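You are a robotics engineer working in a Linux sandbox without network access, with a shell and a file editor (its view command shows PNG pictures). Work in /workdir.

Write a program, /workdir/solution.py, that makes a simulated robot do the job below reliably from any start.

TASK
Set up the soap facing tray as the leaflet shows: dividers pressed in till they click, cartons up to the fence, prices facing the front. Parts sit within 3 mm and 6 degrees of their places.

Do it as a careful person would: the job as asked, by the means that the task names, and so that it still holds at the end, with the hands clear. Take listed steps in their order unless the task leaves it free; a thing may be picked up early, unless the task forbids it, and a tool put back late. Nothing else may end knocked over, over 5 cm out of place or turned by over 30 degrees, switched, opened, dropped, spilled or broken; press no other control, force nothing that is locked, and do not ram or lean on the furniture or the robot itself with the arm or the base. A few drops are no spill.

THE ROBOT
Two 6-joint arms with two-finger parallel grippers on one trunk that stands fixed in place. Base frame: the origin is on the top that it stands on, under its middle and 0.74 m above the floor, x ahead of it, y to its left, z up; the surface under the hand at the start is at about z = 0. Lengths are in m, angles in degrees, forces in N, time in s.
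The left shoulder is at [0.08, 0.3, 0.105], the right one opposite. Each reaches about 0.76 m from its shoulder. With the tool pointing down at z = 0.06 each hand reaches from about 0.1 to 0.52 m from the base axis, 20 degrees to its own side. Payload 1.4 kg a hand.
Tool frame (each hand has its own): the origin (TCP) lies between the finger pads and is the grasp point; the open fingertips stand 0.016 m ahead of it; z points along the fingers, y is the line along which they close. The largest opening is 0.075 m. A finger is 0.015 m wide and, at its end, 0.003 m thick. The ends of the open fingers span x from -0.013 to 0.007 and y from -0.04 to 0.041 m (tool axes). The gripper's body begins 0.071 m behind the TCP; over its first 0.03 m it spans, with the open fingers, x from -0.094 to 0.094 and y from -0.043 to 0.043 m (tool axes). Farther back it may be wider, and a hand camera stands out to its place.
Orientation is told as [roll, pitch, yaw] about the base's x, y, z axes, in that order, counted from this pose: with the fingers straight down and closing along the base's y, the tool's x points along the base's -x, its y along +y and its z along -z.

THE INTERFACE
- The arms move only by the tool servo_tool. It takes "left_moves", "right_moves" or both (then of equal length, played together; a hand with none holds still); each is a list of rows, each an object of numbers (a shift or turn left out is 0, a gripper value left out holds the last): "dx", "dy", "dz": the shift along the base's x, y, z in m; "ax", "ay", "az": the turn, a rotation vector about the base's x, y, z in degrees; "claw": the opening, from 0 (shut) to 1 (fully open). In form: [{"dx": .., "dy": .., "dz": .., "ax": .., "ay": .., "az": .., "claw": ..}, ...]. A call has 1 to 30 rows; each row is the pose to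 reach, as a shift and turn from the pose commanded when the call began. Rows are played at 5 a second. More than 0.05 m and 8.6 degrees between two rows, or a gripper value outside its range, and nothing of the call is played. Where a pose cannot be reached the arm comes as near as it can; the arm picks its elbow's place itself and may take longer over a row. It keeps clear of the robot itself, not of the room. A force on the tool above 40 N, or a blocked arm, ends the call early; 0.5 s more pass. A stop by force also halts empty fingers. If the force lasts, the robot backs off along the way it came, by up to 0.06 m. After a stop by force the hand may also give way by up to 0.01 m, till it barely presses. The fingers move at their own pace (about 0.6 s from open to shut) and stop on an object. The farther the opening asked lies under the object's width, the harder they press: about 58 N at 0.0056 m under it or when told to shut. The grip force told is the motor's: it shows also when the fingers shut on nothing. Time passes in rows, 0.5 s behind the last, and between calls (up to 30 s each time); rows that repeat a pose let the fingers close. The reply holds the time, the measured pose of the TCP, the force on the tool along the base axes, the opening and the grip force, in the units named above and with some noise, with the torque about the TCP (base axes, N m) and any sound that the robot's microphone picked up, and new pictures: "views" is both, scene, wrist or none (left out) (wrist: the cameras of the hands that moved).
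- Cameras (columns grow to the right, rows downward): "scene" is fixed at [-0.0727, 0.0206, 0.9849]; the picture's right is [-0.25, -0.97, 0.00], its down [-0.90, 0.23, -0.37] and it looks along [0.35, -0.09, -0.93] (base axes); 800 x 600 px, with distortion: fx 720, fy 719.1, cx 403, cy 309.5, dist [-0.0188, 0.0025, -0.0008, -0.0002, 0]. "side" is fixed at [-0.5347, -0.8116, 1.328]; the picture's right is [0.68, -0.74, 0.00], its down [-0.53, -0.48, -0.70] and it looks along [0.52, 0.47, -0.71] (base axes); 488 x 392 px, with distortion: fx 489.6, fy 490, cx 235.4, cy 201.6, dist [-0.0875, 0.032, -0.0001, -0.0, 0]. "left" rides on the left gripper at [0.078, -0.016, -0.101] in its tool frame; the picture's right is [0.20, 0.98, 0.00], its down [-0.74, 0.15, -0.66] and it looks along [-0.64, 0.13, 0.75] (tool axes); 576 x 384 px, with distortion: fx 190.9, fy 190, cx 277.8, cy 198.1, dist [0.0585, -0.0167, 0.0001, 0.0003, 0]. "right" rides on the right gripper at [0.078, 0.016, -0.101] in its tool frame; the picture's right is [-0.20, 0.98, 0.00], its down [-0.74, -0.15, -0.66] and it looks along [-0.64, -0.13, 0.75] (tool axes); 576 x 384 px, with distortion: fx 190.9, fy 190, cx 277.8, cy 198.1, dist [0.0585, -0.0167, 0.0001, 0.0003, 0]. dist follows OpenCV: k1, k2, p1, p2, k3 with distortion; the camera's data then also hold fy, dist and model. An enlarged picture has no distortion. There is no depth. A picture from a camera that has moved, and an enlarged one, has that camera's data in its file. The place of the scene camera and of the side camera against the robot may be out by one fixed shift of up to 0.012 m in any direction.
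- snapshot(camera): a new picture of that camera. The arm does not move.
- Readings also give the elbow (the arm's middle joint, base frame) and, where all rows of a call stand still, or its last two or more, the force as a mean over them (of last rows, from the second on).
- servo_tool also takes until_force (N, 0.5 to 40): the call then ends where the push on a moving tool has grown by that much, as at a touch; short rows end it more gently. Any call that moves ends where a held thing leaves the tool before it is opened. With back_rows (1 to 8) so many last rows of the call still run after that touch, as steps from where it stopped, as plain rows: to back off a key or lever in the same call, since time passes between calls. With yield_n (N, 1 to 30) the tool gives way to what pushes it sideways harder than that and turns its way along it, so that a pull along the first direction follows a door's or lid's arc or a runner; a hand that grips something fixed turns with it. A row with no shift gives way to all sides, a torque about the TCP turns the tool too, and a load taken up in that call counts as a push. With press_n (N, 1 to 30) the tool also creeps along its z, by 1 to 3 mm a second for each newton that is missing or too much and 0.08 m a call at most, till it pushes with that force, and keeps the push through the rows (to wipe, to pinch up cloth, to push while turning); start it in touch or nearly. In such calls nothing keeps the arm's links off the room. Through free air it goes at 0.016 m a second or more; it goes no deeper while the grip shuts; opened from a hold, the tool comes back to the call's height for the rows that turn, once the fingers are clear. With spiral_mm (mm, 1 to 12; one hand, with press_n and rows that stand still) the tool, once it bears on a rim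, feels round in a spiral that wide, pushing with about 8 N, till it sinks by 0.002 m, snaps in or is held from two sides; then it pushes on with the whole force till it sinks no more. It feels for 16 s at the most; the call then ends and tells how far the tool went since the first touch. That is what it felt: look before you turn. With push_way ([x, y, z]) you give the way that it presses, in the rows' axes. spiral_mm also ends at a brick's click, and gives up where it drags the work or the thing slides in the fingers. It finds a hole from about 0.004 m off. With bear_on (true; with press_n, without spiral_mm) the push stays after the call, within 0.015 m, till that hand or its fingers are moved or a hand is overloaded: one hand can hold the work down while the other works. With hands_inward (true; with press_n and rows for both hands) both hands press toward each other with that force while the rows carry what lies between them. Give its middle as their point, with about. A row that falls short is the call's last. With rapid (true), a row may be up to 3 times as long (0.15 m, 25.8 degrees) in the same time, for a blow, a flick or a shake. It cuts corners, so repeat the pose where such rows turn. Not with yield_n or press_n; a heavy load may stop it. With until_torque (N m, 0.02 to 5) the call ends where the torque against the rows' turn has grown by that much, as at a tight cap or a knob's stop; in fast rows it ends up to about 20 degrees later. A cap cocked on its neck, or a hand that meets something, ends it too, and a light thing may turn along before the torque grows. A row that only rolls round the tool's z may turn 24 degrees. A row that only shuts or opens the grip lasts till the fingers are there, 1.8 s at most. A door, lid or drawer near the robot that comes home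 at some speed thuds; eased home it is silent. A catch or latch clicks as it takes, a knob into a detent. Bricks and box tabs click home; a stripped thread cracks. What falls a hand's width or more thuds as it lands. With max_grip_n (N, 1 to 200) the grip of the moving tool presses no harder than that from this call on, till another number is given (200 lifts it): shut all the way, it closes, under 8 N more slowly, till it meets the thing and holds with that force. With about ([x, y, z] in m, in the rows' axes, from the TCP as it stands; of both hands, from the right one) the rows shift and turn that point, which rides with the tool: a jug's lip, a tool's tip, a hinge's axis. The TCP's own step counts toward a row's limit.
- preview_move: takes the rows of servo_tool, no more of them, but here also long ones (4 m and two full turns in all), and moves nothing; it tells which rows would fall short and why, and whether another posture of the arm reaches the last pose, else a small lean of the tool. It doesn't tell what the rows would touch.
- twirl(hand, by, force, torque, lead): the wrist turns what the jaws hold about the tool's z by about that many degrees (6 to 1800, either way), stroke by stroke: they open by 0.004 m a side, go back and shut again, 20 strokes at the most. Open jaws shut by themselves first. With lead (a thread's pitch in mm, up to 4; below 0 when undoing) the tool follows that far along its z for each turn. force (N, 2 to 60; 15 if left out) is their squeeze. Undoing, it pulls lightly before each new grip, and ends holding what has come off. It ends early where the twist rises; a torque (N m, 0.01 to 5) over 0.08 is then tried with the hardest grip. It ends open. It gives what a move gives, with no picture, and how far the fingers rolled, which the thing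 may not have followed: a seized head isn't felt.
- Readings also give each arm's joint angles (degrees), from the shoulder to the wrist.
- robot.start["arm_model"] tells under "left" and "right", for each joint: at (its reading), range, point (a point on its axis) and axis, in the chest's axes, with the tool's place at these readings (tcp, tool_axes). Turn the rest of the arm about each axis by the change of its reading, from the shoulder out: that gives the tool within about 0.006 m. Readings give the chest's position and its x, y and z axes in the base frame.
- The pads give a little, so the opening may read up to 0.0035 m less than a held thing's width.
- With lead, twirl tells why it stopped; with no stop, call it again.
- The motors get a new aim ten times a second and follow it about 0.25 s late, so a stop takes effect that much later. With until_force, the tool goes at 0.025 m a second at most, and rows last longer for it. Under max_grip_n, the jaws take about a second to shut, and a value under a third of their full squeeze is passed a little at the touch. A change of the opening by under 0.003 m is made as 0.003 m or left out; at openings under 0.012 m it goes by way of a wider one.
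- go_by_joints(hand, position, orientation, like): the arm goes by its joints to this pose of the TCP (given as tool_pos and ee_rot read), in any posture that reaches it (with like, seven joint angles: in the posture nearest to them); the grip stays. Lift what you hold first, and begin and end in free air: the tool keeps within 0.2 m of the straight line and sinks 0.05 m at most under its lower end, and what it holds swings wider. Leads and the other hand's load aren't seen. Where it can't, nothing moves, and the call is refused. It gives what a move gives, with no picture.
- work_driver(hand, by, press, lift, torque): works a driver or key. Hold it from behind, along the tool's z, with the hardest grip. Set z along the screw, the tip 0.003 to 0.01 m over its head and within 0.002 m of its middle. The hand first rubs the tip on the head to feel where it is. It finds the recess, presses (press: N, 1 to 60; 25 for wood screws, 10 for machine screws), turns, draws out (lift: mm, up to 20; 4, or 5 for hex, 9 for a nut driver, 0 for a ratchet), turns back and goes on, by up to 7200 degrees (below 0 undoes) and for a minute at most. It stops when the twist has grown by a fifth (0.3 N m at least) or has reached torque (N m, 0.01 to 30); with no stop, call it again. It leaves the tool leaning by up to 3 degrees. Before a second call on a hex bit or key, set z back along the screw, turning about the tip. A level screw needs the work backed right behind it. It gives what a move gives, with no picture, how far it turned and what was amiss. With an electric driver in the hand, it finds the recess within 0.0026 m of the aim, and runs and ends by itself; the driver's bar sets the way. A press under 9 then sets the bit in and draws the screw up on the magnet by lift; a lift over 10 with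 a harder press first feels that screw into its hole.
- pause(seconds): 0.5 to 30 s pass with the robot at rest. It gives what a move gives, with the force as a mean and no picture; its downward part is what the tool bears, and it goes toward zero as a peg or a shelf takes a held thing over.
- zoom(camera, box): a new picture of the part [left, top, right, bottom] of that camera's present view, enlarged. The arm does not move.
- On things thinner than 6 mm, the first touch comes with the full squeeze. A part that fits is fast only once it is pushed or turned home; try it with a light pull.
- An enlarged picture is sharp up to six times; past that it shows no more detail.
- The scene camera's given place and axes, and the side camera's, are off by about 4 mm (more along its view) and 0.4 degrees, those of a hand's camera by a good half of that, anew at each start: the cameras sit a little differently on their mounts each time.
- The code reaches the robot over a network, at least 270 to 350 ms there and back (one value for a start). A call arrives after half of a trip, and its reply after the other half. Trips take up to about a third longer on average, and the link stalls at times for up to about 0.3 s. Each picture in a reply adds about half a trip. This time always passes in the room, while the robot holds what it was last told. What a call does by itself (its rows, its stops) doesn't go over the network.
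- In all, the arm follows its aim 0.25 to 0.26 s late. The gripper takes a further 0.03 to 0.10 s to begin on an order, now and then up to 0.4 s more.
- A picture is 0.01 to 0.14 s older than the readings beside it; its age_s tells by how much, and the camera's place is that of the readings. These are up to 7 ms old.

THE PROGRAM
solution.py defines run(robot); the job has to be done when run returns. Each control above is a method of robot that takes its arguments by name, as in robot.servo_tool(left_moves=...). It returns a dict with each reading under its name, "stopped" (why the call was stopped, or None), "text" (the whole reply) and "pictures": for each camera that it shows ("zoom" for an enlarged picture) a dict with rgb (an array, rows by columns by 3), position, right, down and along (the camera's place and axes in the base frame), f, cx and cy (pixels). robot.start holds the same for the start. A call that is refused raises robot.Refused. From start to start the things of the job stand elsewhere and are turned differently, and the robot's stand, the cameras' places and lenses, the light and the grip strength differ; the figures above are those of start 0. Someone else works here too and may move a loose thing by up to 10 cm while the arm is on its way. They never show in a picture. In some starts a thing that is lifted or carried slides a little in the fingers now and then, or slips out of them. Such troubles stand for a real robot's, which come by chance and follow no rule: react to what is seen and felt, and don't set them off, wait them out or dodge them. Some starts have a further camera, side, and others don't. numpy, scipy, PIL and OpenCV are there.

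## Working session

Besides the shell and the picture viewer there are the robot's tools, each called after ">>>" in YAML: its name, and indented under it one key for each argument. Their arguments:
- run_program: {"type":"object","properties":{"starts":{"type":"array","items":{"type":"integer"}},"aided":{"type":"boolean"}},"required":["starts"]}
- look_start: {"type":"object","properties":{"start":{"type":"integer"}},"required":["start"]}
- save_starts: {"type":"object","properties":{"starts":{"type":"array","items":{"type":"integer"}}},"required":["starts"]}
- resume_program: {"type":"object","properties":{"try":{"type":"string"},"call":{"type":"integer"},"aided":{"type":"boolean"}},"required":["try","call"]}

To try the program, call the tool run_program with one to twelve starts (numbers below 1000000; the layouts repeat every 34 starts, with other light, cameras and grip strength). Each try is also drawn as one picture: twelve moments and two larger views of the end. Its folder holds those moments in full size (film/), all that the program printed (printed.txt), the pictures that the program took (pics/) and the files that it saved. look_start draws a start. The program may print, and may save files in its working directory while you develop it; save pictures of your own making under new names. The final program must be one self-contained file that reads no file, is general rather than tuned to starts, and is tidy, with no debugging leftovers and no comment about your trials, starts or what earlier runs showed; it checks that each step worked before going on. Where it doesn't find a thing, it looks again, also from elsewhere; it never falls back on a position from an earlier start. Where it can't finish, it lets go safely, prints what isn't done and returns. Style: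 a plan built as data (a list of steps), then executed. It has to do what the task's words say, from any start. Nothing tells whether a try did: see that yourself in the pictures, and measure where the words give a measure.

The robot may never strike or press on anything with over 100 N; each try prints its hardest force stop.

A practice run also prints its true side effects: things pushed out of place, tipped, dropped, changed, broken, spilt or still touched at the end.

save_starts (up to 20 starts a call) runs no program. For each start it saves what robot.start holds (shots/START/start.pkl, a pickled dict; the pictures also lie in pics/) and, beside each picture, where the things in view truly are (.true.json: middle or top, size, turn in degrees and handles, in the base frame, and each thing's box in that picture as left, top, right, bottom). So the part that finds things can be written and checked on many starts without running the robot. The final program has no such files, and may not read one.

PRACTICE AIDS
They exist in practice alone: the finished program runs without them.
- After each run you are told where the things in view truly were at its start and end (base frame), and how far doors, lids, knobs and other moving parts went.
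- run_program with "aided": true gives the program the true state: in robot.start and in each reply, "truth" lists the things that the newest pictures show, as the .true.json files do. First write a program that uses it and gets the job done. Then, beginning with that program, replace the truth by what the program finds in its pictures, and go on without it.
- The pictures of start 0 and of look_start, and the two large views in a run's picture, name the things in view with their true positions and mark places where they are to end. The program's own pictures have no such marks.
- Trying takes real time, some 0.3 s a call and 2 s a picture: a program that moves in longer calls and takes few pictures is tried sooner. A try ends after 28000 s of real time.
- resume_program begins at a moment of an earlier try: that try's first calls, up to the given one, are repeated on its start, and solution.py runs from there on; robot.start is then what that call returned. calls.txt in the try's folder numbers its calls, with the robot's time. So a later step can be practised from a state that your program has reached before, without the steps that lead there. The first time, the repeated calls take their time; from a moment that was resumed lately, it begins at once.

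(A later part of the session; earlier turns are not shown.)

```bash
cd /workdir; cat src/a_geom.py src/b_models.py src/j_job0.py
```

```text
from functools import lru_cache

import cv2
import numpy as np
from scipy.spatial import ConvexHull
from scipy.spatial.transform import Rotation

MM = 1e-3
DEG = np.pi / 180
X, Y, Z = np.eye(3)


# ---------------------------------------------------------------- frames

def unit(v):
    return v / np.maximum(np.linalg.norm(v, axis=-1, keepdims=True), 1e-12)


def cross(a, b):
    return a[..., [1, 2, 0]] * b[..., [2, 0, 1]] - a[..., [2, 0, 1]] * b[..., [1, 2, 0]]


def rot(v):
    return cv2.Rodrigues(np.asarray(v, float))[0]


def rotvec(R):
    return Rotation.from_matrix(R).as_rotvec()


def frame(R=None, p=(0, 0, 0)):
    T = np.eye(4)
    T[:3, 3] = p
    if R is not None:
        T[:3, :3] = R
    return T


def shift(x, y, z):
    return frame(None, (x, y, z))


def turn(axis, angle):
    return frame(rot(axis * angle))


def inv(T):
    return frame(T[:3, :3].T, -T[:3, :3].T @ T[:3, 3])


def apply(T, P):
    return np.asarray(P) @ T[:3, :3].T + T[:3, 3]


def moved(T, d):
    """T shifted by d[:3] and turned about its own origin by d[3:], in the outer axes."""
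    d = np.asarray(d, float)
    return frame(rot(d[3:]) @ T[:3, :3] if len(d) > 3 else T[:3, :3], T[:3, 3] + d[:3])


def lifted(T, heights):
    """Poses raised by each of the heights, which become the last axis before the matrix."""
    return T[..., None, :, :] + np.multiply.outer(heights, shift(0, 0, 1) - np.eye(4))


def gap(A, B):
    """The shift and turn that take A to B."""
    return np.r_[B[:3, 3] - A[:3, 3], rotvec(B[:3, :3] @ A[:3, :3].T)]


def heading(v):
    return np.arctan2(v[1], v[0])


def wrap(a):
    return (a + np.pi) % (2 * np.pi) - np.pi


def norm(v):
    return float(np.linalg.norm(v))


def tone(rgb):
    """Brightness and two chroma values, on a log scale: steps in them hardly depend on the light."""
    return np.log(np.asarray(rgb, np.float32) + 18) @ np.array(
        [[0.33, 1.1, 0.55], [0.34, -1.1, 0.55], [0.33, 0.0, -1.1]], np.float32)


# ---------------------------------------------------------------- shapes

class Solid:
    """A convex piece of a thing, from its corners in mm."""

    def __init__(self, corners, paint, sharp=True):
        corners = np.asarray(corners, float) * MM
        hull = ConvexHull(corners)
        planes = []
        for e in hull.equations:
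            if not any(np.abs(e - p).max() < 1e-6 for p in planes):
                planes.append(e)
        self.planes = np.array(planes)
        self.corners = corners[hull.vertices]
        self.paint = paint
        self.sharp = sharp
        on = np.abs(self.corners @ self.planes[:, :3].T + self.planes[:, 3]) < 1e-7
        self.edges = [(i, j) for i in range(len(on)) for j in range(i) if (on[i] & on[j]).sum() >= 2]


def box(x0, x1, y0, y1, z0, z1, paint, sharp=True):
    return Solid([(x, y, z) for x in (x0, x1) for y in (y0, y1) for z in (z0, z1)], paint, sharp)


def prism(profile, axis, lo, hi, paint):
    return Solid([np.insert(np.array(p, float), axis, t) for p in profile for t in (lo, hi)], paint)


class Shape:
    """A thing as a union of convex pieces, with points strung along their edges."""

    def __init__(self, solids, spacing=1.5 * MM):
        self.solids = solids
        self.corners = np.vstack([s.corners for s in solids])
        self.lo, self.hi = self.corners.min(0), self.corners.max(0)
        self.middle = np.mean([s.corners.mean(0) for s in solids if s.paint != "unknown"] or [self.lo], 0)
        points, ways = [], []
        for s in solids:
            for i, j in s.edges:
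                a, b = s.corners[i], s.corners[j]
                n = int(norm(b - a) / spacing)
                if s.sharp and n:
                    points.append(a + (np.arange(n)[:, None] + 0.5) / n * (b - a))
                    ways.append(np.tile(unit(b - a), (n, 1)))
        self.points = np.vstack(points) if points else np.zeros((0, 3))
        self.ways = np.vstack(ways) if points else np.zeros((0, 3))


class Thing:
    """A shape somewhere, with the doubt about its three shifts and three turns."""

    doubt = np.array([2 * MM, 2 * MM, 0.4 * MM, 1 * DEG, 1 * DEG, 2.5 * DEG])

    def __init__(self, name, pose, shape=None):
        self.name, self.pose, self.shape = name, pose, shape or SHAPES[name]

    @property
    def place(self):
        return self.pose[:3, 3]

    @property
    def kind(self):
        return self.name.split()[-1]

    @property
    def corners(self):
        return apply(self.pose, self.shape.corners)


def corners_of(things):
    return np.vstack([t.corners for t in things])

# ---------------------------------------------------------------- the kit (mm)

# Each paint's tone against the table's: on a level face, and on an upright one.
PAINTS = {
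    "table": ((0, 0, 0), (0, 0, 0)), "unknown": ((0, 0, 0), (0, 0, 0)), "finger": ((-1.3, -0.05, -0.2), (-1.3, -0.05, -0.2)),
    "plate": ((-0.01, -0.11, -0.26), (-0.6, -0.07, -0.17)), "black": ((-0.32, -0.1, -0.25), (-1.35, -0.09, -0.25)),
    "wood": ((-0.02, 0.1, 0.13), (-0.75, 0.22, 0.43)), "red": ((-0.06, 0.54, 0.15), (-1.0, 0.86, 0.5)),
    "blue": ((-0.12, -0.45, -0.79), (-0.77, -0.43, -0.91)), "white": ((0.41, -0.04, -0.15), (-0.05, 0.0, -0.04)),
    "pink": ((0.31, 0.13, -0.13), (-0.23, 0.31, 0.03)), "green": ((0.18, -0.27, -0.06), (-0.35, -0.26, 0.16)),
    "yellow": ((0.25, 0.01, 0.22), (-0.32, 0.12, 0.76)), "label": ((0.41, -0.05, -0.16), (0.0, 0.0, -0.04))}
PAINT_NUMBER = {name: k for k, name in enumerate(PAINTS)}
PAINT_TONE = np.array(list(PAINTS.values()))

LANES = {"pink": -70, "green": 0, "yellow": 70}
SOCKETS = (-105, -35, 35, 105)
FENCE_Y = -49.4
SIDES = (-1, 1)


def rounded(half, z0, z1, r):
    """The outline of a plate with round upper corners."""
    arc = np.linspace(0, np.pi / 2, 5)
    return [(s * (half - r + r * np.cos(t)), z1 - r + r * np.sin(t)) for s in SIDES for t in arc] + [(-half, z0), (half, z0)]


def cheek(middle, side, top):
    """The section of one wall of a slot, with its lead-in."""
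    return [(middle + side * a, z) for a, z in ((2.4, 10), (2.4, top - 2.4), (3.85, top), (6.4, top), (6.4, 10))]


def tray_shape():
    solids = [box(-124.6, 124.6, -61.7, 67.1, 0, 10, "plate"), box(-122.9, 122.9, -67.2, -61.7, 1, 9.6, "red"),
              box(-111.85, 111.85, 51.05, 60.3, 10, 24.1, "black")]
    solids += [box(x + s * 13.75, x + s * 20.65, -43.4, 51.05, 10, 14.05, "black") for x in LANES.values() for s in SIDES]
    for x in SOCKETS:
        solids += [prism(cheek(x, s, 24.1), 1, *span, "black") for s in SIDES for span in ((32.75, 51.05), (-43.9, -27.4))]
        solids.append(box(x - 6.4, x + 6.4, -46.4, -44.2, 10, 22.05, "black"))
    for s in SIDES:
        solids += [prism(cheek(FENCE_Y, t, 31.9), 0, s * 112.45, s * 120.55, "black") for t in SIDES]
        end_wall = [(s * x, z) for x, z in ((120.55, 10), (120.55, 29.4), (122, 31.9), (124.6, 31.9), (124.6, 10))]
        solids.append(prism(end_wall, 1, FENCE_Y - 6.4, FENCE_Y + 6.4, "black"))
        solids.append(box(s * 112.45, s * 120.55, FENCE_Y - 2.4, FENCE_Y + 2.4, 10, 15, "black"))
    return Shape(solids)


def ticket_shape(paint):
    legs = [prism([(s * y, z) for y, z in ((2.4, 0), (5.2, 0), (5.2, -15.25), (3.9, -15.25), (2.4, -12.5))], 0, -24, 24, paint)
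            for s in SIDES]
    return Shape([box(-24, 24, -5.2, 5.2, 0, 15.25, paint), box(-20, 20, -5.4, -5.2, -9.5, 9.5, "label")] + legs)


def carton_shape(paint):
    """A box with a printed band on its broad faces and a bar code low on its narrow ones."""
    return Shape([box(-25, 25, -15, 15, -36, 36, paint), box(-24.9, 24.9, -15.05, 15.05, -20, 14, "unknown", False),
                  box(-25.05, 25.05, -12, 12, -34, -15, "unknown", False)])


def leaflet_shape():
    """The leaning sheet on its foot, with the coloured blocks of its lowest drawings."""
    def patch(x0, x1, h0, h1, paint, proud):
        return prism([(h * 0.44 + d, h * 0.9) for h in (h0, h1) for d in (-proud, 2)], 0, x0, x1, paint)

    solids = [prism([(0, 0), (130, 266), (210, 0)], 0, -218, 218, "unknown"), patch(47, 166, 56, 73, "black", 0.5)]
    for k, paint in enumerate(("red", "green", "yellow")):
        solids.append(patch(62 + 33 * k, 84 + 33 * k, 22, 52, paint, 0.5))
        solids.append(patch(-142 + 30 * k, -120 + 30 * k, 50 - 8 * k, 72 - 8 * k, paint, 0.5))
    return Shape(solids)


RACK_SLOTS = (-60, -20, 20, 60)
SHAPES = {
    "tray": tray_shape(), "leaflet": leaflet_shape(),
    "rack": Shape([box(-80, 80, -55, 55, 0, 10, "wood")]
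                  + [box(x + s * 3, x + s * 9.5, -43, 43, 10, 24, "wood") for x in RACK_SLOTS for s in SIDES]),
    "stand": Shape([box(-70, 70, -20, 20, 0, 10, "wood")] + [box(-58, 58, s * 3.5, s * 9.8, 10, 18, "wood") for s in SIDES]),
    "rail": Shape([box(-114.6, 114.6, -19.9, 19.9, 0, 10, "wood"), box(-110, 110, -2, 2, 10, 30, "wood")]),
    "divider": Shape([prism(rounded(46, -23, 23, 14), 0, -2, 2, "white")]),
    "fence": Shape([box(-120, 120, -2, 2, -12.5, 12.5, "red")]),
    "sled": Shape([box(-13, 13, -57, 57, -27, -24, "blue"), box(-13, 13, -57, -54, -24, -16.7, "blue"),
                   box(-13, 13, 52, 57, -24, -19.3, "blue"), prism(rounded(21, -19.3, 27, 7), 1, 52, 57, "blue")]),
    **{f"{paint} ticket": ticket_shape(paint) for paint in LANES},
    **{f"{paint} carton": carton_shape(paint) for paint in LANES}}


def finger_solids(side, opening, bulk):
    """Three slabs, from the tip up. With bulk 1 they enclose the finger, with 0 they follow its outline."""
    levels = ((16, 5.5, -6, 0, 2.85, 3), (-8, 6.3, -24.7 - 5 * bulk, 0.05, 6.2, 7.5),
              (-32, 8, -45.7 - 8 * bulk, 2.3, 14, 17), (-50, 8, -73 - 22 * bulk, 3, 21.6, 32))
    rings = [[(x, side * (opening / 2 / MM + y), z) for x, outer in ((front, 1), (back, 0.8 + 0.2 * bulk))
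              for y in (inner, inner + outer * ((thick if bulk else thin) - inner))]
             for z, front, back, inner, thin, thick in levels]
    return [Solid(rings[k] + rings[k + 1], "finger") for k in range(3)]


def body_solids(camera_y, opening):
    """The gripper's body, its wrist, and the camera on its stalk."""
    wide = max(50, opening / 2 / MM + 33)
    ring = [(-46 + 44 * np.cos(t), 44 * np.sin(t)) for t in np.arange(8) * np.pi / 4]
    stalk = [(x, y + s * 11, z + t * 13) for x, y, z in ((-20, 0, -128), (70, camera_y, -113)) for s in SIDES for t in SIDES]
    return [box(-95, 7, -wide, wide, -90, -52, "unknown", False), prism(ring, 2, -215, -90, "unknown"),
            box(62, 95, camera_y - 17, camera_y + 17, -124, -88, "unknown"), Solid(stalk, "unknown")]


@lru_cache(maxsize=None)
def hand_shape(sign, opening_mm):
    opening = opening_mm * MM
    return Shape([s for side in SIDES for s in finger_solids(side, opening, 1)] + body_solids(-16 * sign, opening))

# ---------------------------------------------------------------- the plan

# The leaflet's steps in their order: a part, and the place of its middle on the tray (mm).
PLAN = ([("divider", (x, 3.4, 33)) for x in SOCKETS]
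        + [("sled", (x, -21, 37)) for x in LANES.values()]
        + [("fence", (0, FENCE_Y, 27.5))]
        + [(f"{paint} ticket", (x, FENCE_Y, 40)) for paint, x in LANES.items()]
        + [(f"{paint} carton", (x, y, 50)) for y in (-27.8, 3.2) for paint, x in LANES.items()])
```

```bash
cd /workdir; cat src/c_fit.py src/d_kin.py
```

```text
# ---------------------------------------------------------------- pictures

class View:
    """A picture without distortion, in log colours, with its camera's pose."""

    def __init__(self, picture):
        rgb = picture["rgb"]
        self.f, self.c = float(picture["f"]), np.array([picture["cx"], picture["cy"]], float)
        if "dist" in picture:
            lens = np.array([[self.f, 0, self.c[0]], [0, picture["fy"], self.c[1]], [0, 0, 1]])
            plain = np.array([[self.f, 0, self.c[0]], [0, self.f, self.c[1]], [0, 0, 1]])
            maps = cv2.initUndistortRectifyMap(lens, np.array(picture["dist"], float), None, plain,
                                               rgb.shape[1::-1], cv2.CV_32FC1)
            rgb = cv2.remap(rgb, *maps, cv2.INTER_CUBIC, borderMode=cv2.BORDER_REPLICATE)
        self.rgb = rgb
        self.size = np.array(rgb.shape[1::-1])
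        self.soft = cv2.GaussianBlur(rgb.astype(np.float32), (0, 0), 0.7)
        axes = np.array([picture["right"], picture["down"], picture["along"]], float).T
        u, _, vt = np.linalg.svd(axes)
        self.given = frame(u @ vt, picture["position"])
        self.pose = self.given

    def project(self, P):
        C = (np.asarray(P) - self.pose[:3, 3]) @ self.pose[:3, :3]
        return self.f * C[..., :2] / np.maximum(C[..., 2:], 1e-3) + self.c, C[..., 2]

    def rays(self, uv):
        xy = (uv - self.c) / self.f
        return np.concatenate([xy, np.ones_like(xy[..., :1])], -1) @ self.pose[:3, :3].T

    def at_height(self, uv, z):
        d = self.rays(np.asarray(uv, float))
        return self.pose[:3, 3] + d * (z - self.pose[2, 3]) / d[..., 2:]

    def inside(self, uv, margin=2):
        return ((uv > margin) & (uv < self.size - 1 - margin)).all(-1)

    def colours(self, uv):
        flat = uv.reshape(-1, 2).astype(np.float32)
        flat = np.resize(flat, (len(flat) // 1024 + 1, 1024, 2))
        out = cv2.remap(self.soft, flat, None, cv2.INTER_LINEAR, borderMode=cv2.BORDER_REPLICATE)
        return out.reshape(-1, 3)[:uv.size // 2].reshape(uv.shape[:-1] + (3,))


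class Camera:
    """Takes pictures and enlarged parts of them. `locate` tells the camera's true pose, given a picture or none."""

    def __init__(self, call, name, picture, locate):
        self.call, self.name, self.locate = call, name, locate
        self.whole, self.bend, self.kept = View(picture), picture["dist"][:2] if "dist" in picture else (0, 0), []

    def view(self, picture):
        view = View(picture)
        view.pose = self.locate(view)
        return view

    def shot(self):
        self.kept = []
        return self.view(self.call("snapshot", camera=self.name)["pictures"][self.name])

    def close_up(self, points, most=3.5, anew=False):
        """An enlarged picture that shows the points, as far as the camera does. Earlier ones serve until the next shot."""
        whole = self.whole
        whole.pose = self.locate(None)
        uv, ahead = whole.project(points)
        r2 = np.minimum((((uv - whole.c) / whole.f) ** 2).sum(1, keepdims=True), 3)
        uv = np.clip(whole.c + (uv - whole.c) * (1 + self.bend[0] * r2 + self.bend[1] * r2 ** 2), 0, whole.size - 1)
        lo, hi = uv.min(0), uv.max(0)
        size = np.rint(whole.size * np.clip(((hi - lo + 30) / whole.size).max(), 1 / most, 1))
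        self.kept = [] if anew else self.kept
        for corner, span, view in self.kept:
            if span[0] < 1.3 * size[0] and (corner <= np.maximum(lo - 10, 0)).all() and (corner + span >= np.minimum(hi + 10, whole.size)).all():
                view.pose = whole.pose
                return view
        corner = np.clip(np.rint((lo + hi - size) / 2), 0, whole.size - size)
        reply = self.call("zoom", camera=self.name, box=[int(v) for v in (*corner, *(corner + size))])
        self.kept.append((corner, size, self.view(reply["pictures"]["zoom"])))
        return self.kept[-1][2]


def cast(view, things, uv):
    """For each pixel: the depth, the thing's number, the paint and the normal of what is seen there."""
    eye, d = view.pose[:3, 3], view.rays(uv)
    depth = np.where(d[:, 2] < -1e-6, -eye[2] / np.minimum(d[:, 2], -1e-6), 9.0)
    owner, paint = np.full(len(uv), -1), np.zeros(len(uv), int)
    normal = np.tile(Z, (len(uv), 1))
    order = np.argsort(uv[:, 0])
    us, vs = uv[order, 0], uv[order, 1]
    for k, thing in enumerate(things):
        R = thing.pose[:3, :3]
        local_eye = (eye - thing.pose[:3, 3]) @ R
        spots, ahead = view.project(apply(thing.pose, thing.shape.corners))
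        first = 0
        for s in thing.shape.solids:
            part = slice(first, first + len(s.corners))
            first = part.stop
            if ahead[part].max() < 0.005:
                continue
            lo, hi = spots[part].min(0), spots[part].max(0)
            a, b = np.searchsorted(us, (lo[0], hi[0]))
            idx = order[a:b][(vs[a:b] >= lo[1]) & (vs[a:b] <= hi[1])]
            if not len(idx):
                continue
            normals = s.planes[:, :3] @ R.T
            rate = d[idx] @ normals.T
            t = -(s.planes[:, :3] @ local_eye + s.planes[:, 3]) / np.where(np.abs(rate) < 1e-9, 1e-9, rate)
            enter = np.where(rate < 0, t, -9.0)
            near, far = enter.max(1), np.where(rate >= 0, t, 9.0).min(1)
            hit = (near < far) & (near > 0) & (near < depth[idx])
            idx = idx[hit]
            depth[idx], owner[idx], paint[idx] = near[hit], k, PAINT_NUMBER[s.paint]
            normal[idx] = normals[enter[hit].argmax(1)]
    return depth, owner, paint, normal


def expected_tone(paint, normal):
    level = np.clip(normal[:, 2:], 0, 1)
    return PAINT_TONE[paint, 0] * level + PAINT_TONE[paint, 1] * (1 - level)


class Edges:
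    """The points on the things' edges that should show in a view, and the colour step across each."""

    def __init__(self, view, things, chosen, pitch=4.0):
        P, W, who = [np.zeros((0, 3))], [np.zeros((0, 3))], [np.zeros(0, int)]
        for k, thing in enumerate(things):
            if thing in chosen:
                P.append(apply(thing.pose, thing.shape.points))
                W.append(thing.shape.ways @ thing.pose[:3, :3].T)
                who.append(np.full(len(P[-1]), k))
        P, W, who = np.vstack(P), np.vstack(W), np.concatenate(who)
        uv, z = view.project(P)
        along = view.project(P + 1.5 * MM * W)[0] - uv
        length = np.linalg.norm(along, axis=1)
        keep = view.inside(uv, 3) & (z > 0.02) & (np.arange(len(P)) * 0.618034 % 1 < length / pitch)
        P, uv, z, who, along = P[keep], uv[keep], z[keep], who[keep], unit(along[keep])
        n = along[:, ::-1] * (1, -1)
        both = [v.reshape((2, len(P)) + v.shape[1:]) for v in cast(view, things, np.vstack([uv + 0.4 * n, uv - 0.4 * n]))]
        depth, owner, paint, normal = both
        near = np.abs(depth - z) < 4 * z / view.f
        step = expected_tone(paint[0], normal[0]) - expected_tone(paint[1], normal[1])
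        same = paint[0] == paint[1]
        shaded = ~same & (normal[..., 2] < 0.7).any(0)
        step[shaded, 0] /= 1 + 2 * np.linalg.norm(step[shaded, 1:], axis=1)
        keep = ((owner == who) & near).any(0) & (depth > z - 6 * z / view.f).all(0)
        keep &= (np.linalg.norm(step, axis=1) > 0.14) & (paint != PAINT_NUMBER["unknown"]).all(0)
        self.view, self.P, self.uv, self.z, self.n, self.who = view, P[keep], uv[keep], z[keep], n[keep], who[keep]
        self.size = np.linalg.norm(step[keep], axis=1)
        self.step = unit(step[keep]).astype(np.float32)
        self.trust = np.where(same[keep], 0.5, 1.0)

    def pull(self):
        """How many pixels each point moves across its edge, per metre that it moves in space."""
        v = self.view
        g = np.c_[self.n * v.f, -(self.n * (self.uv - v.c)).sum(1)] / self.z[:, None]
        return g @ v.pose[:3, :3].T

    def profile(self, reach):
        """How well the picture shows the expected step at each whole pixel across the edge. Highlights are paler."""
        offsets = np.arange(-reach - 1, reach + 2)
        spots = self.uv[:, None] + offsets[:, None] * self.n[:, None]
        along = self.n[:, None, ::-1] * (1.2, -1.2)
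        rgb = (self.view.colours(spots) + self.view.colours(spots + along) + self.view.colours(spots - along)) / 3
        t = tone(rgb)
        change = t[:, 2:] - t[:, :-2]
        vivid = np.clip((252 - np.maximum(rgb[:, 2:], rgb[:, :-2]).max(2, keepdims=True)) / 35, 0.3, 1)
        match = np.maximum((change * unit(self.step[:, None] * vivid ** np.float32((0, 1, 1)))).sum(2), 0)
        match *= (match / np.maximum(np.linalg.norm(change, axis=2), 1e-6)) ** 2
        match *= self.view.inside(spots[:, 1:-1], 1)
        return match, np.linalg.norm(rgb[:, 2:] - rgb[:, :-2], axis=2)


class Freedom:
    """Lets things or views move together: the spreads (or covariance) of three shifts and three turns in a frame."""

    def __init__(self, members, where, spread):
        self.members, self.where = list(members), where
        spread = np.asarray(spread, float)
        self.spread = np.linalg.cholesky(spread + 1e-13 * np.eye(6)) if spread.ndim == 2 else np.diag(spread + 1e-7)
        self.value = np.zeros(6)

    @property
    def change(self):
        return self.spread @ self.value

    def motion(self):
        return self.where @ frame(rot(self.change[3:]), self.change[:3]) @ inv(self.where)

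    def columns(self, edges, things):
        sign = np.array([t in self.members for t in things], float)[edges.who] - (edges.view in self.members)
        g, R = edges.pull() * sign[:, None], self.where[:3, :3]
        return np.c_[g @ R, cross(edges.P - apply(self.where, self.change[:3]), g) @ R] @ self.spread


class Fit:
    """Moves the freedoms (inner ones first) until the chosen things' edges lie on those in the views."""

    def __init__(self, views, things, chosen, freedoms, tries=0, pitch=4.0, reach=None):
        self.views, self.things, self.chosen, self.freedoms = views, things, chosen, freedoms
        self.before = {member: member.pose for f in freedoms for member in f.members}
        self.rng = np.random.default_rng(0)
        self.found, self.count, self.score, self.cover = {}, {}, 0.0, np.eye(6 * len(freedoms))
        if not self.expect(pitch * 1.5):
            return
        reach = reach or int(np.clip(2.6 * np.percentile(np.linalg.norm(self.J, axis=1), 85) + 1, 4, 45))
        self.measure(reach)
        self.settle(self.search(tries, reach))
        for last, r in enumerate((min(reach, 5), 3)):
            if not self.expect(pitch):
                return
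            self.measure(r)
            self.settle(self.value, widths=(1.2, 0.8) if last else (2.0, 1.3, 1.0))
        self.judge()

    @property
    def value(self):
        return np.concatenate([f.value for f in self.freedoms])

    def expect(self, pitch):
        """Lists the edge points that should show; tells whether there are enough."""
        self.edges = [e for e in (Edges(v, self.things, self.chosen, pitch) for v in self.views) if len(e.P)]
        if sum(len(e.P) for e in self.edges) < 8:
            return False
        self.J = np.vstack([np.hstack([f.columns(e, self.things) for f in self.freedoms]) for e in self.edges])
        return True

    def measure(self, reach):
        """Finds the likeliest steps within so many pixels of each edge point."""
        profiles = [e.profile(reach + 1) for e in self.edges]
        match, slope = (np.vstack(v) for v in zip(*profiles))
        self.trust = np.concatenate([e.trust for e in self.edges])
        self.who = np.concatenate([e.who for e in self.edges])
        size = np.concatenate([e.size for e in self.edges])
        mid = match[:, 1:-1]
        peak = (mid >= match[:, :-2]) & (mid > match[:, 2:])
        strength = mid / np.minimum(0.04 + 0.12 * size, 0.2)[:, None]
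        self.weight = np.where(peak, strength ** 3 / (1 + strength ** 3), 0) * (0.5 + 0.5 * mid / (mid.max(1, keepdims=True) + 1e-6))
        slope = np.where((slope[:, 1:-1] > slope[:, :-2] * 0.7) & (slope[:, 1:-1] > slope[:, 2:] * 0.7), 1, 0)[..., None] * np.stack(
            [slope[:, :-2], slope[:, 1:-1], slope[:, 2:]], -1)
        bend = np.maximum(2 * slope[..., 1] - slope[..., 0] - slope[..., 2], 1e-6)
        self.spot = np.arange(-reach, reach + 1) + np.clip(0.5 * (slope[..., 2] - slope[..., 0]) / bend, -0.9, 0.9)
        best = np.argsort(-self.weight, axis=1)[:, :max(3, reach // 3)]
        self.peaks = np.take_along_axis(self.spot, best, 1), np.take_along_axis(self.weight, best, 1)

    def improve(self, value, start, width):
        """One step towards the edges that lie within about `width` pixels; gives the new value and its score."""
        spot, weight = self.peaks
        off = spot - (self.J @ (value - start))[:, None]
        near = weight * np.exp(-0.5 * (off / width) ** 2)
        total = near.sum(1)
        w = self.trust * total / (total + 0.15)
        miss = (near * off).sum(1) / (total + 1e-9)
        gain = 1 / (0.6 * width) ** 2 / 4
        self.cover = self.J.T @ (self.J * (w * gain)[:, None]) + np.eye(len(value))
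        step = np.linalg.solve(self.cover, self.J.T @ (w * gain * miss) - value)
        self.near = near.max(1)
        return value + step, float(self.trust @ self.near) - 1.0 * float(value @ value)

    def search(self, tries, reach):
        """Starts from several places within the spreads, and keeps the one that ends best."""
        start = self.value
        seeds = [start]
        if tries:
            draws = self.rng.normal(size=(60 * tries, len(start)))
            rows = self.rng.permutation(len(self.J))[:300]
            blur = max(1.5, reach / 7)
            spot, weight = (v[rows] for v in self.peaks)
            grid = np.arange(-reach, reach + 1)
            table = (weight[..., None] * np.exp(-0.5 * ((spot[..., None] - grid) / blur) ** 2)).max(1)
            table = np.pad(table * self.trust[rows, None], ((0, 0), (1, 1)))
            cells = np.clip(np.rint(draws @ self.J[rows].T).astype(int) + reach + 1, 0, 2 * reach + 2)
            seeds += list(start + draws[np.argsort(-table[np.arange(len(rows)), cells].sum(1))[:tries]])
        results = []
        for k, value in enumerate(seeds):
            width = reach / 2.5 if k == 0 else max(2.5, reach / 5)
            while width > 1.3:
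                value, score = self.improve(value, start, width)
                width *= 0.8
            for _ in range(2):
                value, score = self.improve(value, start, 1.3)
            results.append((score, k, value))
        if tries:
            value = start
            for width in (2.0, 1.6, 1.3, 1.3):
                value, score = self.improve(value, start, width)
            results.append((score, -1, value))
        return max(results, key=lambda r: r[0])[2]

    def settle(self, value, widths=(1.3,)):
        start = self.value
        for width in widths:
            for _ in range(2):
                value, self.score = self.improve(value, start, width)
        self.undo()
        for k, f in enumerate(self.freedoms):
            f.value = value[6 * k:6 * k + 6]
            for member in f.members:
                member.pose = f.motion() @ member.pose

    def undo(self):
        for member, pose in self.before.items():
            member.pose = pose

    def judge(self):
        for k in set(self.who):
            mine = self.who == k
            self.count[self.things[k]] = int(mine.sum())
            self.found[self.things[k]] = float(np.average(self.near[mine] > 0.2, weights=self.trust[mine]))

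    def share(self, *things):
        """The share of the things' expected edge points that were found."""
        count = sum(self.count.get(t, 0) for t in things)
        return sum(self.found[t] * self.count[t] for t in things if t in self.count) / count if count >= 12 else 0.0

    def doubt(self, freedom):
        """The covariance that is left of a freedom's shifts and turns."""
        k = 6 * self.freedoms.index(freedom)
        return freedom.spread @ np.linalg.inv(self.cover)[k:k + 6, k:k + 6] @ freedom.spread.T

# ---------------------------------------------------------------- arm geometry

TOOL_DOWN = np.diag([-1.0, 1.0, -1.0])


def signed_angle(a, b, axis):
    return np.arctan2(cross(a, b) @ axis, b @ a - (a @ axis) * (b @ axis))


def turns(axis, angles):
    """Rotation matrices about one axis."""
    K, angles = cross(np.eye(3), axis), np.asarray(angles)[..., None, None]
    return np.eye(3) + np.sin(angles) * K + (1 - np.cos(angles)) * (K @ K)


class Chain:
    """An arm's joints: a turntable, three parallel pitch joints, and a wrist of two crossing joints."""

    def __init__(self, start, side):
        model = start["arm_model"][side]
        chest = frame(np.array(start["chest axes"], float).T, start["chest position"])
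        self.used = [k for k, (lo, hi) in enumerate(model["range"]) if hi > lo]
        self.at = np.array(model["at"])[self.used] * DEG
        self.lo, self.hi = np.array(model["range"])[self.used].T * DEG
        self.points = apply(chest, np.array(model["point"])[self.used])
        self.axes = unit(np.array(model["axis"])[self.used] @ chest[:3, :3].T)
        u, _, vt = np.linalg.svd(np.array(model["tool_axes"], float).T)
        self.tool = chest @ frame(u @ vt, model["tcp"])
        self.ahead = unit(cross(self.axes[1], Z))
        wrist = self.points[5] + self.axes[5] * ((self.points[4] - self.points[5]) @ self.axes[5])
        self.wrist = apply(inv(self.tool), wrist)
        self.flat = [complex((p - self.points[0]) @ self.ahead, p[2]) for p in (*self.points[1:4], wrist)]
        straight = self.at[2] + np.angle((self.flat[2] - self.flat[1]) / (self.flat[1] - self.flat[0]))
        self.least, self.most = self.lo.copy(), self.hi.copy()
        self.least[2], self.least[4], self.most[4] = straight + 10 * DEG, 15 * DEG, 165 * DEG

    def forward(self, q):
        """The tool's pose, and a point and the axis of each joint; for one posture or many."""
        q = np.asarray(q)
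        R, p, points, axes = np.broadcast_to(np.eye(3), q.shape[:-1] + (3, 3)), np.zeros(q.shape[:-1] + (3,)), [], []
        for k, (point, axis) in enumerate(zip(self.points, self.axes)):
            points.append(R @ point + p)
            axes.append(R @ axis)
            R = R @ turns(axis, q[..., k] - self.at[k])
            p = points[-1] - R @ point
        T = np.zeros(q.shape[:-1] + (4, 4))
        T[..., :3, :3], T[..., :3, 3], T[..., 3, 3] = R, p, 1
        return T @ self.tool, np.stack(points, -2), np.stack(axes, -2)

    def pose(self, q):
        return self.forward(q)[0]

    def jacobian(self, q):
        T, points, axes = self.forward(q)
        return np.c_[cross(axes, T[:3, 3] - points), axes].T

    def solve(self, T):
        """The joint angles for tool poses, with the elbow up. Out of reach, the arm is straight."""
        wrist = T[..., :3, :3] @ self.wrist + T[..., :3, 3] - self.points[0] * (1, 1, 0)
        swing = wrap(np.arctan2(wrist[..., 1], wrist[..., 0]) - heading(self.ahead))
        R = turns(Z, -swing) @ T[..., :3, :3]
        side, z0 = self.axes[1], self.tool[:3, 2]
        pitch = signed_angle(z0, R[..., 2], side)
        shoulder, elbow, knuckle, centre = self.flat
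        reach = np.hypot(wrist[..., 0], wrist[..., 1]) + 1j * wrist[..., 2] + (knuckle - centre) * np.exp(-1j * pitch) - shoulder
        a, b, d = abs(elbow - shoulder), abs(knuckle - elbow), np.abs(reach)
        upper = a * reach / d * np.exp(1j * np.arccos(np.clip((a * a + d * d - b * b) / (2 * a * d), -1, 1)))
        first, second = -np.angle(upper / (elbow - shoulder)), -np.angle((reach - upper) / (knuckle - elbow))
        R = turns(side, -pitch) @ R
        lean = signed_angle(z0, R[..., 2], self.axes[4])
        roll = signed_angle(self.tool[:3, 0], (turns(self.axes[4], -lean) @ R)[..., 0], self.axes[5])
        q = self.at + np.stack([swing * self.axes[0, 2], first, second - first, pitch - second, lean, roll], -1)
        middle = (self.lo + self.hi) / 2
        return middle + wrap(q - middle)

    def margin(self, q):
        """How far the nearest joint is from the end of its useful range."""
        return np.minimum(q - self.least, self.most - q).min(-1)


def link_solid(a, b, radius):
    """An eight-sided bar from a to b."""
    along = unit(b - a)
    side = unit(cross(along, Z + 0.01 * X))
    ring = [radius * (np.cos(t) * side + np.sin(t) * cross(along, side)) for t in np.arange(8) * np.pi / 4]
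    return Solid([(p + r) / MM for p in (a - 0.7 * radius * along, b + 0.7 * radius * along) for r in ring], "unknown", False)


def arm_shape(chain, q):
    """The arm's links, from its foot to its wrist, in the base frame."""
    _, points, _ = chain.forward(q)
    bends = [points[0] * (1, 1, 0), *points[1:4]]
    return Shape([link_solid(a, b, r) for a, b, r in zip(bends, bends[1:], (0.06, 0.055, 0.055))])
```

```bash
cd /workdir; cat src/g_arm.py src/h_room.py
```

```text
# ---------------------------------------------------------------- the arms

class Trouble(Exception):
    """A step did not go as planned; the things have to be looked at again."""


class Offset:
    """A Kalman filter for how the tool truly lies against its reading.

    Its states: the joints' offsets, their sag, a shift and turn of the foot, a shift in the tool,
    and a further offset of each joint that holds only near the last posture."""

    SPREAD = np.r_[[1.3 * DEG] * 6, [0.6 * DEG] * 4, [6 * MM] * 3, [0.3 * DEG] * 3, [1.2 * MM] * 3, [0.22 * DEG] * 6]

    def __init__(self, chain, q):
        self.chain, self.last = chain, q
        self.state, self.cover = np.zeros(len(self.SPREAD)), np.diag(self.SPREAD ** 2)

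    def weight(self, q):
        """How much of its greatest load each of the four middle joints bears."""
        T, points, axes = self.chain.forward(q)
        lever = cross(T[..., None, :3, 3] - 0.1 * T[..., None, :3, 2] - points[..., 1:5, :], -Z)
        return (lever * axes[..., 1:5, :]).sum(-1) / (0.4, 0.3, 0.1, 0.1)

    def nearness(self, q):
        return np.exp(-((q - self.last) ** 2).sum(-1, keepdims=True))

    def bend(self, q):
        bend = self.state[:6] + self.nearness(q) * self.state[-6:]
        bend[..., 1:5] += self.weight(q) * self.state[6:10]
        return bend

    def ends(self):
        foot = shift(*self.chain.points[0])
        return moved(foot, self.state[10:16]) @ inv(foot), shift(*self.state[16:19])

    def pose(self, q):
        """The true poses of the tool at these readings."""
        foot, tip = self.ends()
        return foot @ self.chain.pose(q + self.bend(q)) @ tip

    def joints(self, T):
        """The readings that put the tool at these true poses."""
        foot, tip = self.ends()
        q = self.chain.solve(inv(foot) @ T @ inv(tip))
        return q - self.bend(q - self.bend(q))

    def basis(self, q):
        T, J = self.pose(q), self.chain.jacobian(q + self.bend(q))
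        foot = np.r_[cross(np.eye(3), T[:3, 3] - self.chain.points[0]).T, np.eye(3)]
        return np.c_[J, J[:, 1:5] * self.weight(q), np.eye(6, 3), foot, np.r_[T[:3, :3], np.zeros((3, 3))], J]

    def expect(self, q):
        """Moves the filter to this posture; gives the covariance of the tool's pose there."""
        fade = np.r_[np.ones(len(self.SPREAD) - 6), np.repeat(self.nearness(q), 6)]
        fresh = (1 - fade ** 2) * self.SPREAD ** 2
        fresh[-6:] += (0.08 * DEG) ** 2
        self.state, self.cover, self.last = self.state * fade, self.cover * np.outer(fade, fade) + np.diag(fresh), q
        return self.basis(q) @ self.cover @ self.basis(q).T

    def learn(self, T, cover):
        """Takes in the tool's pose as a picture showed it, with the covariance that was left."""
        H = self.basis(self.last)
        before = H @ self.cover @ H.T
        gain = self.cover @ H.T @ np.linalg.inv(before)
        for _ in range(2):
            self.state = self.state + gain @ gap(self.pose(self.last), T)
        self.cover = self.cover - gain @ (before - cover) @ gain.T


class Arm:
    """Moves one arm. Its joints stick, so each is commanded ahead of its goal by a lead that is learnt on the way."""

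    STIFFNESS = np.array([80, 80, 80, 40, 20, 10.0])
    SCATTER = np.array([0.1, 0.15, 0.22, 0.12, 0.1, 0.1]) * DEG
    CHOICES = np.array([[k >> j & 1 for j in range(6)] for k in range(64)], bool)
    FULL = 0.075

    def __init__(self, call, start, side):
        self.call, self.side, self.sign = call, side, 1 if side == "left" else -1
        self.chain = Chain(start, side)
        self.read(start)
        self.camera = Camera(call, side, start["pictures"][side], self.locate)
        self.mount = self.given_mount = inv(self.chain.pose(self.q)) @ self.camera.whole.given
        self.offset = Offset(self.chain, self.q)
        self.aim, self.in_step, self.parked = self.q, False, False
        self.ahead = np.array([0.3, 0.65, 1.0, 0.35, 0.35, 0.45]) * DEG
        self.behind = np.array([-0.3, -1.3, -0.6, -0.75, -0.35, -0.45]) * DEG
        self.load, self.grip, self.width = None, np.eye(4), 0.0

    def read(self, reply):
        if f"{self.side}_tool_pos" in reply:
            turned = Rotation.from_euler("xyz", reply[f"{self.side}_ee_rot"], degrees=True).as_matrix()
            self.q = self.chain.solve(frame(turned @ TOOL_DOWN, reply[f"{self.side}_tool_pos"]))
            self.opening = reply[f"{self.side}_gripper_width"]
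            self.force = np.array(reply[f"{self.side}_contact_force"])

    def locate(self, view):
        """The hand camera's true pose. A picture brings a fresh reading of the arm with it."""
        if view:
            self.q = self.chain.solve(view.given @ inv(self.given_mount))
        return self.pose @ self.mount

    @property
    def pose(self):
        return self.offset.pose(self.q)

    def joints(self, T):
        q = self.offset.joints(T)
        return q, self.chain.margin(q)

    def body(self, q=None, opening=None):
        """The hand and the arm's links as things."""
        q = self.q if q is None else q
        hand = hand_shape(self.sign, round((self.opening if opening is None else opening) / MM))
        return [Thing("hand", self.offset.pose(q), hand), Thing("arm", np.eye(4), arm_shape(self.chain, q))]

    def jump(self, q):
        """Goes to a posture by the robot's own way, after which the commanded pose is known exactly."""
        T = self.chain.pose(q)
        angles = Rotation.from_matrix(T[:3, :3] @ TOOL_DOWN).as_euler("xyz", degrees=True)
        like = np.zeros(7)
        like[self.chain.used] = q / DEG
        self.call("go_by_joints", hand=self.side, position=T[:3, 3].tolist(), orientation=angles.tolist(), like=like.tolist())
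        self.aim, self.in_step, self.parked = q, True, False

    def play(self, aims, opening=None, **options):
        """Commands these postures, with further rows wherever one would be too long. Gives the replies' text."""
        path, text = [self.aim], ""
        for q in np.clip(aims, self.chain.lo + 0.003, self.chain.hi - 0.003):
            d = gap(self.chain.pose(path[-1]), self.chain.pose(q))
            path += list(np.linspace(path[-1], q, 2 + int(max(norm(d[:3]) / 0.045, norm(d[3:]) / (7.6 * DEG))))[1:])
        for first in range(1, len(path), 30):
            origin, rows = self.chain.pose(self.aim), []
            for T in self.chain.pose(np.array(path[first:first + 30])):
                d = gap(origin, T)
                rows.append(dict(zip(("dx", "dy", "dz", "ax", "ay", "az"), np.r_[d[:3], d[3:] / DEG].tolist())))
                if opening is not None:
                    rows[-1]["claw"] = float(np.clip(opening / self.FULL, 0, 1))
            reply = self.call("servo_tool", **{f"{self.side}_moves": rows}, **options)
            self.aim, self.parked, text = path[first:first + 30][-1], False, text + reply["text"]
            if reply["stopped"]:
                self.aim, self.in_step = self.q, False
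                raise Trouble(f"the {self.side} arm was stopped: {reply['stopped']}")
        return text

    def spaced(self, path, step):
        """Postures along a path, at most `step` apart at the tool and closer at both ends."""
        path = np.vstack([self.q, path])
        poses = self.chain.pose(path)
        steps = [gap(a, b) for a, b in zip(poses, poses[1:])]
        along = np.r_[0, np.cumsum([max(norm(d[:3]), 0.25 * norm(d[3:]), 1e-7) for d in steps])]
        count = int(along[-1] / step) + 1
        pace = np.minimum(np.minimum(np.arange(count + 2) + 1, count + 2 - np.arange(count + 2)), 2) if count > 1 else np.ones(1)
        marks = along[-1] * np.cumsum(pace) / pace.sum()
        return np.array([np.interp(marks, along, joint) for joint in path.T]).T

    def lead(self, way):
        """The lead of each joint for going up or down; one that is to stay is held in the middle of its play."""
        return np.where(way > 0, self.ahead, np.where(way < 0, self.behind, (self.ahead + self.behind) / 2))

    def follow(self, path, step=0.03, free=True, opening=None):
        """Runs along a path of postures. In free air it also learns the leads."""
        began, stands, way, aims = self.q, self.q, np.zeros(6), []
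        for q in self.spaced(path, step):
            due = np.abs(q - stands) > 0.04 * DEG
            way, stands = np.where(due, np.sign(q - stands), way), np.where(due, q, stands)
            aims.append(stands + self.lead(way))
        text = self.play(aims + aims[-1:], opening)
        if free:
            self.learn_leads(way, stands - self.q, norm(self.q - began))
        return text

    def learn_leads(self, way, short, distance):
        """A joint that ended short of its goal needs more lead that way; after a long move, the other lead shifts too."""
        surprise, shared = 0.6 * np.clip(short, -DEG, DEG) * np.abs(way), 0.6 * min(1.0, distance / 0.3)
        self.ahead = self.ahead + surprise * np.where(way > 0, 1, shared)
        self.behind = np.minimum(self.behind + surprise * np.where(way > 0, shared, 1), self.ahead - 0.1 * DEG)

    def line(self, T, step=0.008, free=True, opening=None):
        """Takes the tool straight to a true pose."""
        here = self.pose
        d = gap(here, T)
        count = int(max(norm(d[:3]) / 0.01, norm(d[3:]) / (3 * DEG))) + 1
        path, margin = self.joints(np.array([moved(here, d * (k + 1) / count) for k in range(count)]))
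        if margin.min() < -1.5 * DEG:
            raise Trouble(f"the {self.side} arm cannot keep a straight line there")
        return self.follow(path, step, free, opening)

    def nudge(self, T, keys, weights, enough=0.0, free=True):
        """A short step that takes points on the tool towards their places at pose T, by as few joints as will do.

        Tells whether it was worth a step."""
        here, J = self.pose, self.chain.jacobian(self.q)
        miss = ((apply(T, keys) - apply(here, keys)) * weights).ravel()
        A = (J[:3].T + cross(J[3:].T, (keys @ here[:3, :3].T)[:, None])).swapaxes(1, 2) * weights[..., None]
        A, plans = A.reshape(-1, 6), []
        for used in self.CHOICES:
            B = A * used
            step = np.linalg.solve(B.T @ B + 1e-5 * np.eye(6), B.T @ miss)
            plans.append((norm(miss - B @ step) ** 2 + norm(B * self.SCATTER) ** 2, len(plans), step))
        _, choice, step = min(plans)
        if not choice or np.abs(miss).max() < enough:
            return False
        self.follow([self.q + step], 0.004, free)
        return True

    def trim(self, T, keys, weights, enough):
        """Nudges until the points are near enough; gives the greatest weighted miss that is left."""
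        for _ in range(7):
            if not self.nudge(T, keys, weights, enough):
                break
        return np.abs((apply(T, keys) - apply(self.pose, keys)) * weights).max()

    def yielding(self, force):
        """How far the joints have to be commanded on for the tool to push with this force."""
        return self.chain.jacobian(self.q)[:3].T @ force / self.STIFFNESS

    def relax(self):
        self.play([self.q + self.lead(np.zeros(6))])

    def set_fingers(self, opening, **options):
        return self.play([self.aim] * 2, opening, **options)

# ---------------------------------------------------------------- room to move

def skin(solids, spacing):
    """Points all over the solids' faces, their corners among them."""
    points = []
    for s in solids:
        for triangle in s.corners[ConvexHull(s.corners).simplices]:
            n = int(2 * np.linalg.norm(triangle - np.roll(triangle, 1, 0), axis=1).max() / spacing) + 1
            points.append(np.array([(i, j, n - i - j) for i in range(n + 1) for j in range(n + 1 - i)]) @ triangle / n)
    points = np.vstack(points)
    return np.vstack([s.corners for s in solids] + [points[np.unique(np.floor(points / spacing), axis=0, return_index=True)[1]]])


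@lru_cache(maxsize=None)
def hand_skin(sign, opening_mm):
    """Points on the hand, and the room that each needs: the farther from the fingertips, the more."""
    solids = hand_shape(sign, opening_mm).solids
    points = np.vstack([skin(solids[k:6:3], s * MM) for k, s in enumerate((4.5, 8, 12))] + [skin(solids[6:], 22 * MM)])
    return points, 0.05 * np.hypot(points[:, 0], points[:, 2] - 0.016) - 0.3 * MM


@lru_cache(maxsize=None)
def part_skin(name):
    return skin(SHAPES[name].solids, 9 * MM)


def clearances(points, things, limit):
    """How far each point is from the nearest thing (somewhat less off its corners), up to the limit."""
    flat = points.reshape(-1, 3)
    x, y, z = np.ascontiguousarray(flat.T)
    nearest, lo, hi = np.full(len(flat), limit), np.array([x.min(), y.min(), z.min()]), np.array([x.max(), y.max(), z.max()])
    for thing in things:
        corners = thing.corners
        a, b = corners.min(0) - limit, corners.max(0) + limit
        if (a > hi).any() or (b < lo).any():
            continue
        near = np.flatnonzero((z < b[2]) & (x > a[0]) & (x < b[0]) & (y > a[1]) & (y < b[1]))
        local = np.ascontiguousarray(apply(inv(thing.pose), flat[near]).T)
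        for s in thing.shape.solids if len(near) else ():
            a, b = s.corners.min(0) - limit, s.corners.max(0) + limit
            some = np.flatnonzero((local[0] > a[0]) & (local[0] < b[0]) & (local[1] > a[1]) & (local[1] < b[1]) & (local[2] < b[2]))
            away = (s.planes[:, :3] @ local[:, some] + s.planes[:, 3:]).max(0)
            nearest[near[some]] = np.minimum(nearest[near[some]], away)
    return nearest.reshape(points.shape[:-1])


def placed(poses, points):
    """The points at each of the poses."""
    return points @ poses[..., :3, :3].swapaxes(-1, -2) + poses[..., None, :3, 3]


def slack(poses, points, need, things, limit=0.02, table=True):
    """For each pose: the least room that the points have beyond their need."""
    if not poses.size:
        return np.zeros(poses.shape[:-2])
    points = placed(poses, points)
    room = clearances(points, things, limit + need.max())
    return np.minimum(((np.minimum(room, points[..., 2] + 6 * MM - np.minimum(5 * need, 6 * MM).clip(0)) if table else room) - need).min(-1), limit)


FIXTURES = [Thing("fixtures", np.eye(4), Shape([s])) for s in (
    link_solid(0.01 * Z, Z, 0.055), box(770, 900, -900, 900, 0, 600, "unknown"),
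    *(link_solid(np.array([0.06, y, 0]), np.array([0.06, y, 0.11]), 0.052) for y in (-0.3, 0.3)))]


class Mover:
    """Finds ways through free air for one hand, with its load, among things."""

    HIGH = 0.105
    WIDE = 0.015

    def __init__(self, arm, things, opening, load=None, grip=None):
        self.arm, self.things = arm, things + FIXTURES
        self.points, self.need = hand_skin(arm.sign, round(opening / MM))
        if load:
            held = apply(grip, part_skin(load.name))
            self.points, self.need = np.vstack([self.points, held]), np.r_[self.need, np.full(len(held), 2 * MM)]
        self.tall = [t for t in things if t.name in ("leaflet", "hand", "arm")] + FIXTURES[:2]

    def room(self, q):
        """The least room that the hand, its load and the forearm have at each posture."""
        _, joints, _ = self.arm.chain.forward(q)
        forearm = joints[:, 2, None] + np.linspace(0.3, 1, 5)[:, None] * (joints[:, 3] - joints[:, 2])[:, None]
        hand = slack(self.arm.offset.pose(q), self.points, self.need, self.things, self.WIDE)
        return np.minimum(hand, clearances(forearm, self.tall, 0.08).min(1) - 0.055)

    def is_clear(self, *postures, spare=1.5 * MM):
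        """Whether the way by these postures is free. Near its ends it may be as narrow as they are."""
        path = [postures[0]]
        for q in postures[1:]:
            path += list(np.linspace(path[-1], q, 3 + int(np.abs(q - path[-1]).max() / (3 * DEG)))[1:])
        path = np.array(path)
        along = np.r_[0, np.cumsum(np.linalg.norm(np.diff(self.arm.chain.pose(path)[:, :3, 3], axis=0), axis=1))]
        ends = self.room(path[[0, -1]]) - spare
        wanted = np.minimum((ends + 0.1 * (np.c_[along, along[-1] - along] - 0.02).clip(0)).min(1), 0.8 * self.WIDE - spare)
        return all((self.room(path[k::4]) >= wanted[k::4]).all() for k in (2, 0, 1, 3) if k < len(path))

    def raised(self, q, extra=0.0):
        """A posture over this one that is high enough to travel from, and has a free way to it; or None."""
        T = self.arm.offset.pose(q)
        out = unit((T[:3, 3] - self.arm.chain.points[0]) * (1, 1, 0))
        options = sorted((lean / 12 + abs(back) / 0.025, lean, back) for lean in range(0, 61, 6) for back in (0, 0.025, 0.05, 0.1, -0.04))
        poses = np.array([moved(T, np.r_[-back * out, cross(out, Z) * lean * DEG]) for _, lean, back in options])
        poses[:, 2, 3] += np.maximum(self.HIGH + extra - placed(poses, self.points)[..., 2].min(1), 0)
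        postures, margin = self.arm.joints(poses)
        fair = postures[margin > 2 * DEG][:12]
        return next((p for p, room in zip(fair, self.room(fair)) if room > 0.008 and self.is_clear(q, p)), None) if len(fair) else None

    def way(self, start, end):
        """Postures that lead from one high posture to another."""
        if self.is_clear(start, end):
            return [end]
        rng = np.random.default_rng(0)
        spread = np.array([0.15, 0.3, 0.25, 0.3, 0.25, 0.4]) * np.linspace(0.3, 1.6, 90)[:, None]
        for shares in ((0.5,), (0.15, 0.85)):
            vias = start + np.multiply.outer(shares, end - start)[None] + (rng.normal(size=(90, 6)) * spread - spread * (0, 0.7, 0, 0, 0, 0))[:, None]
            vias = np.clip(vias, self.arm.chain.least + 0.05, self.arm.chain.most - 0.05)
            for via in vias[self.room(vias.reshape(-1, 6)).reshape(90, -1).min(1) >= 0.9 * self.WIDE]:
                if self.is_clear(start, *via, end):
                    return [*via, end]
        raise Trouble(f"the {self.arm.side} arm finds no free way")
```

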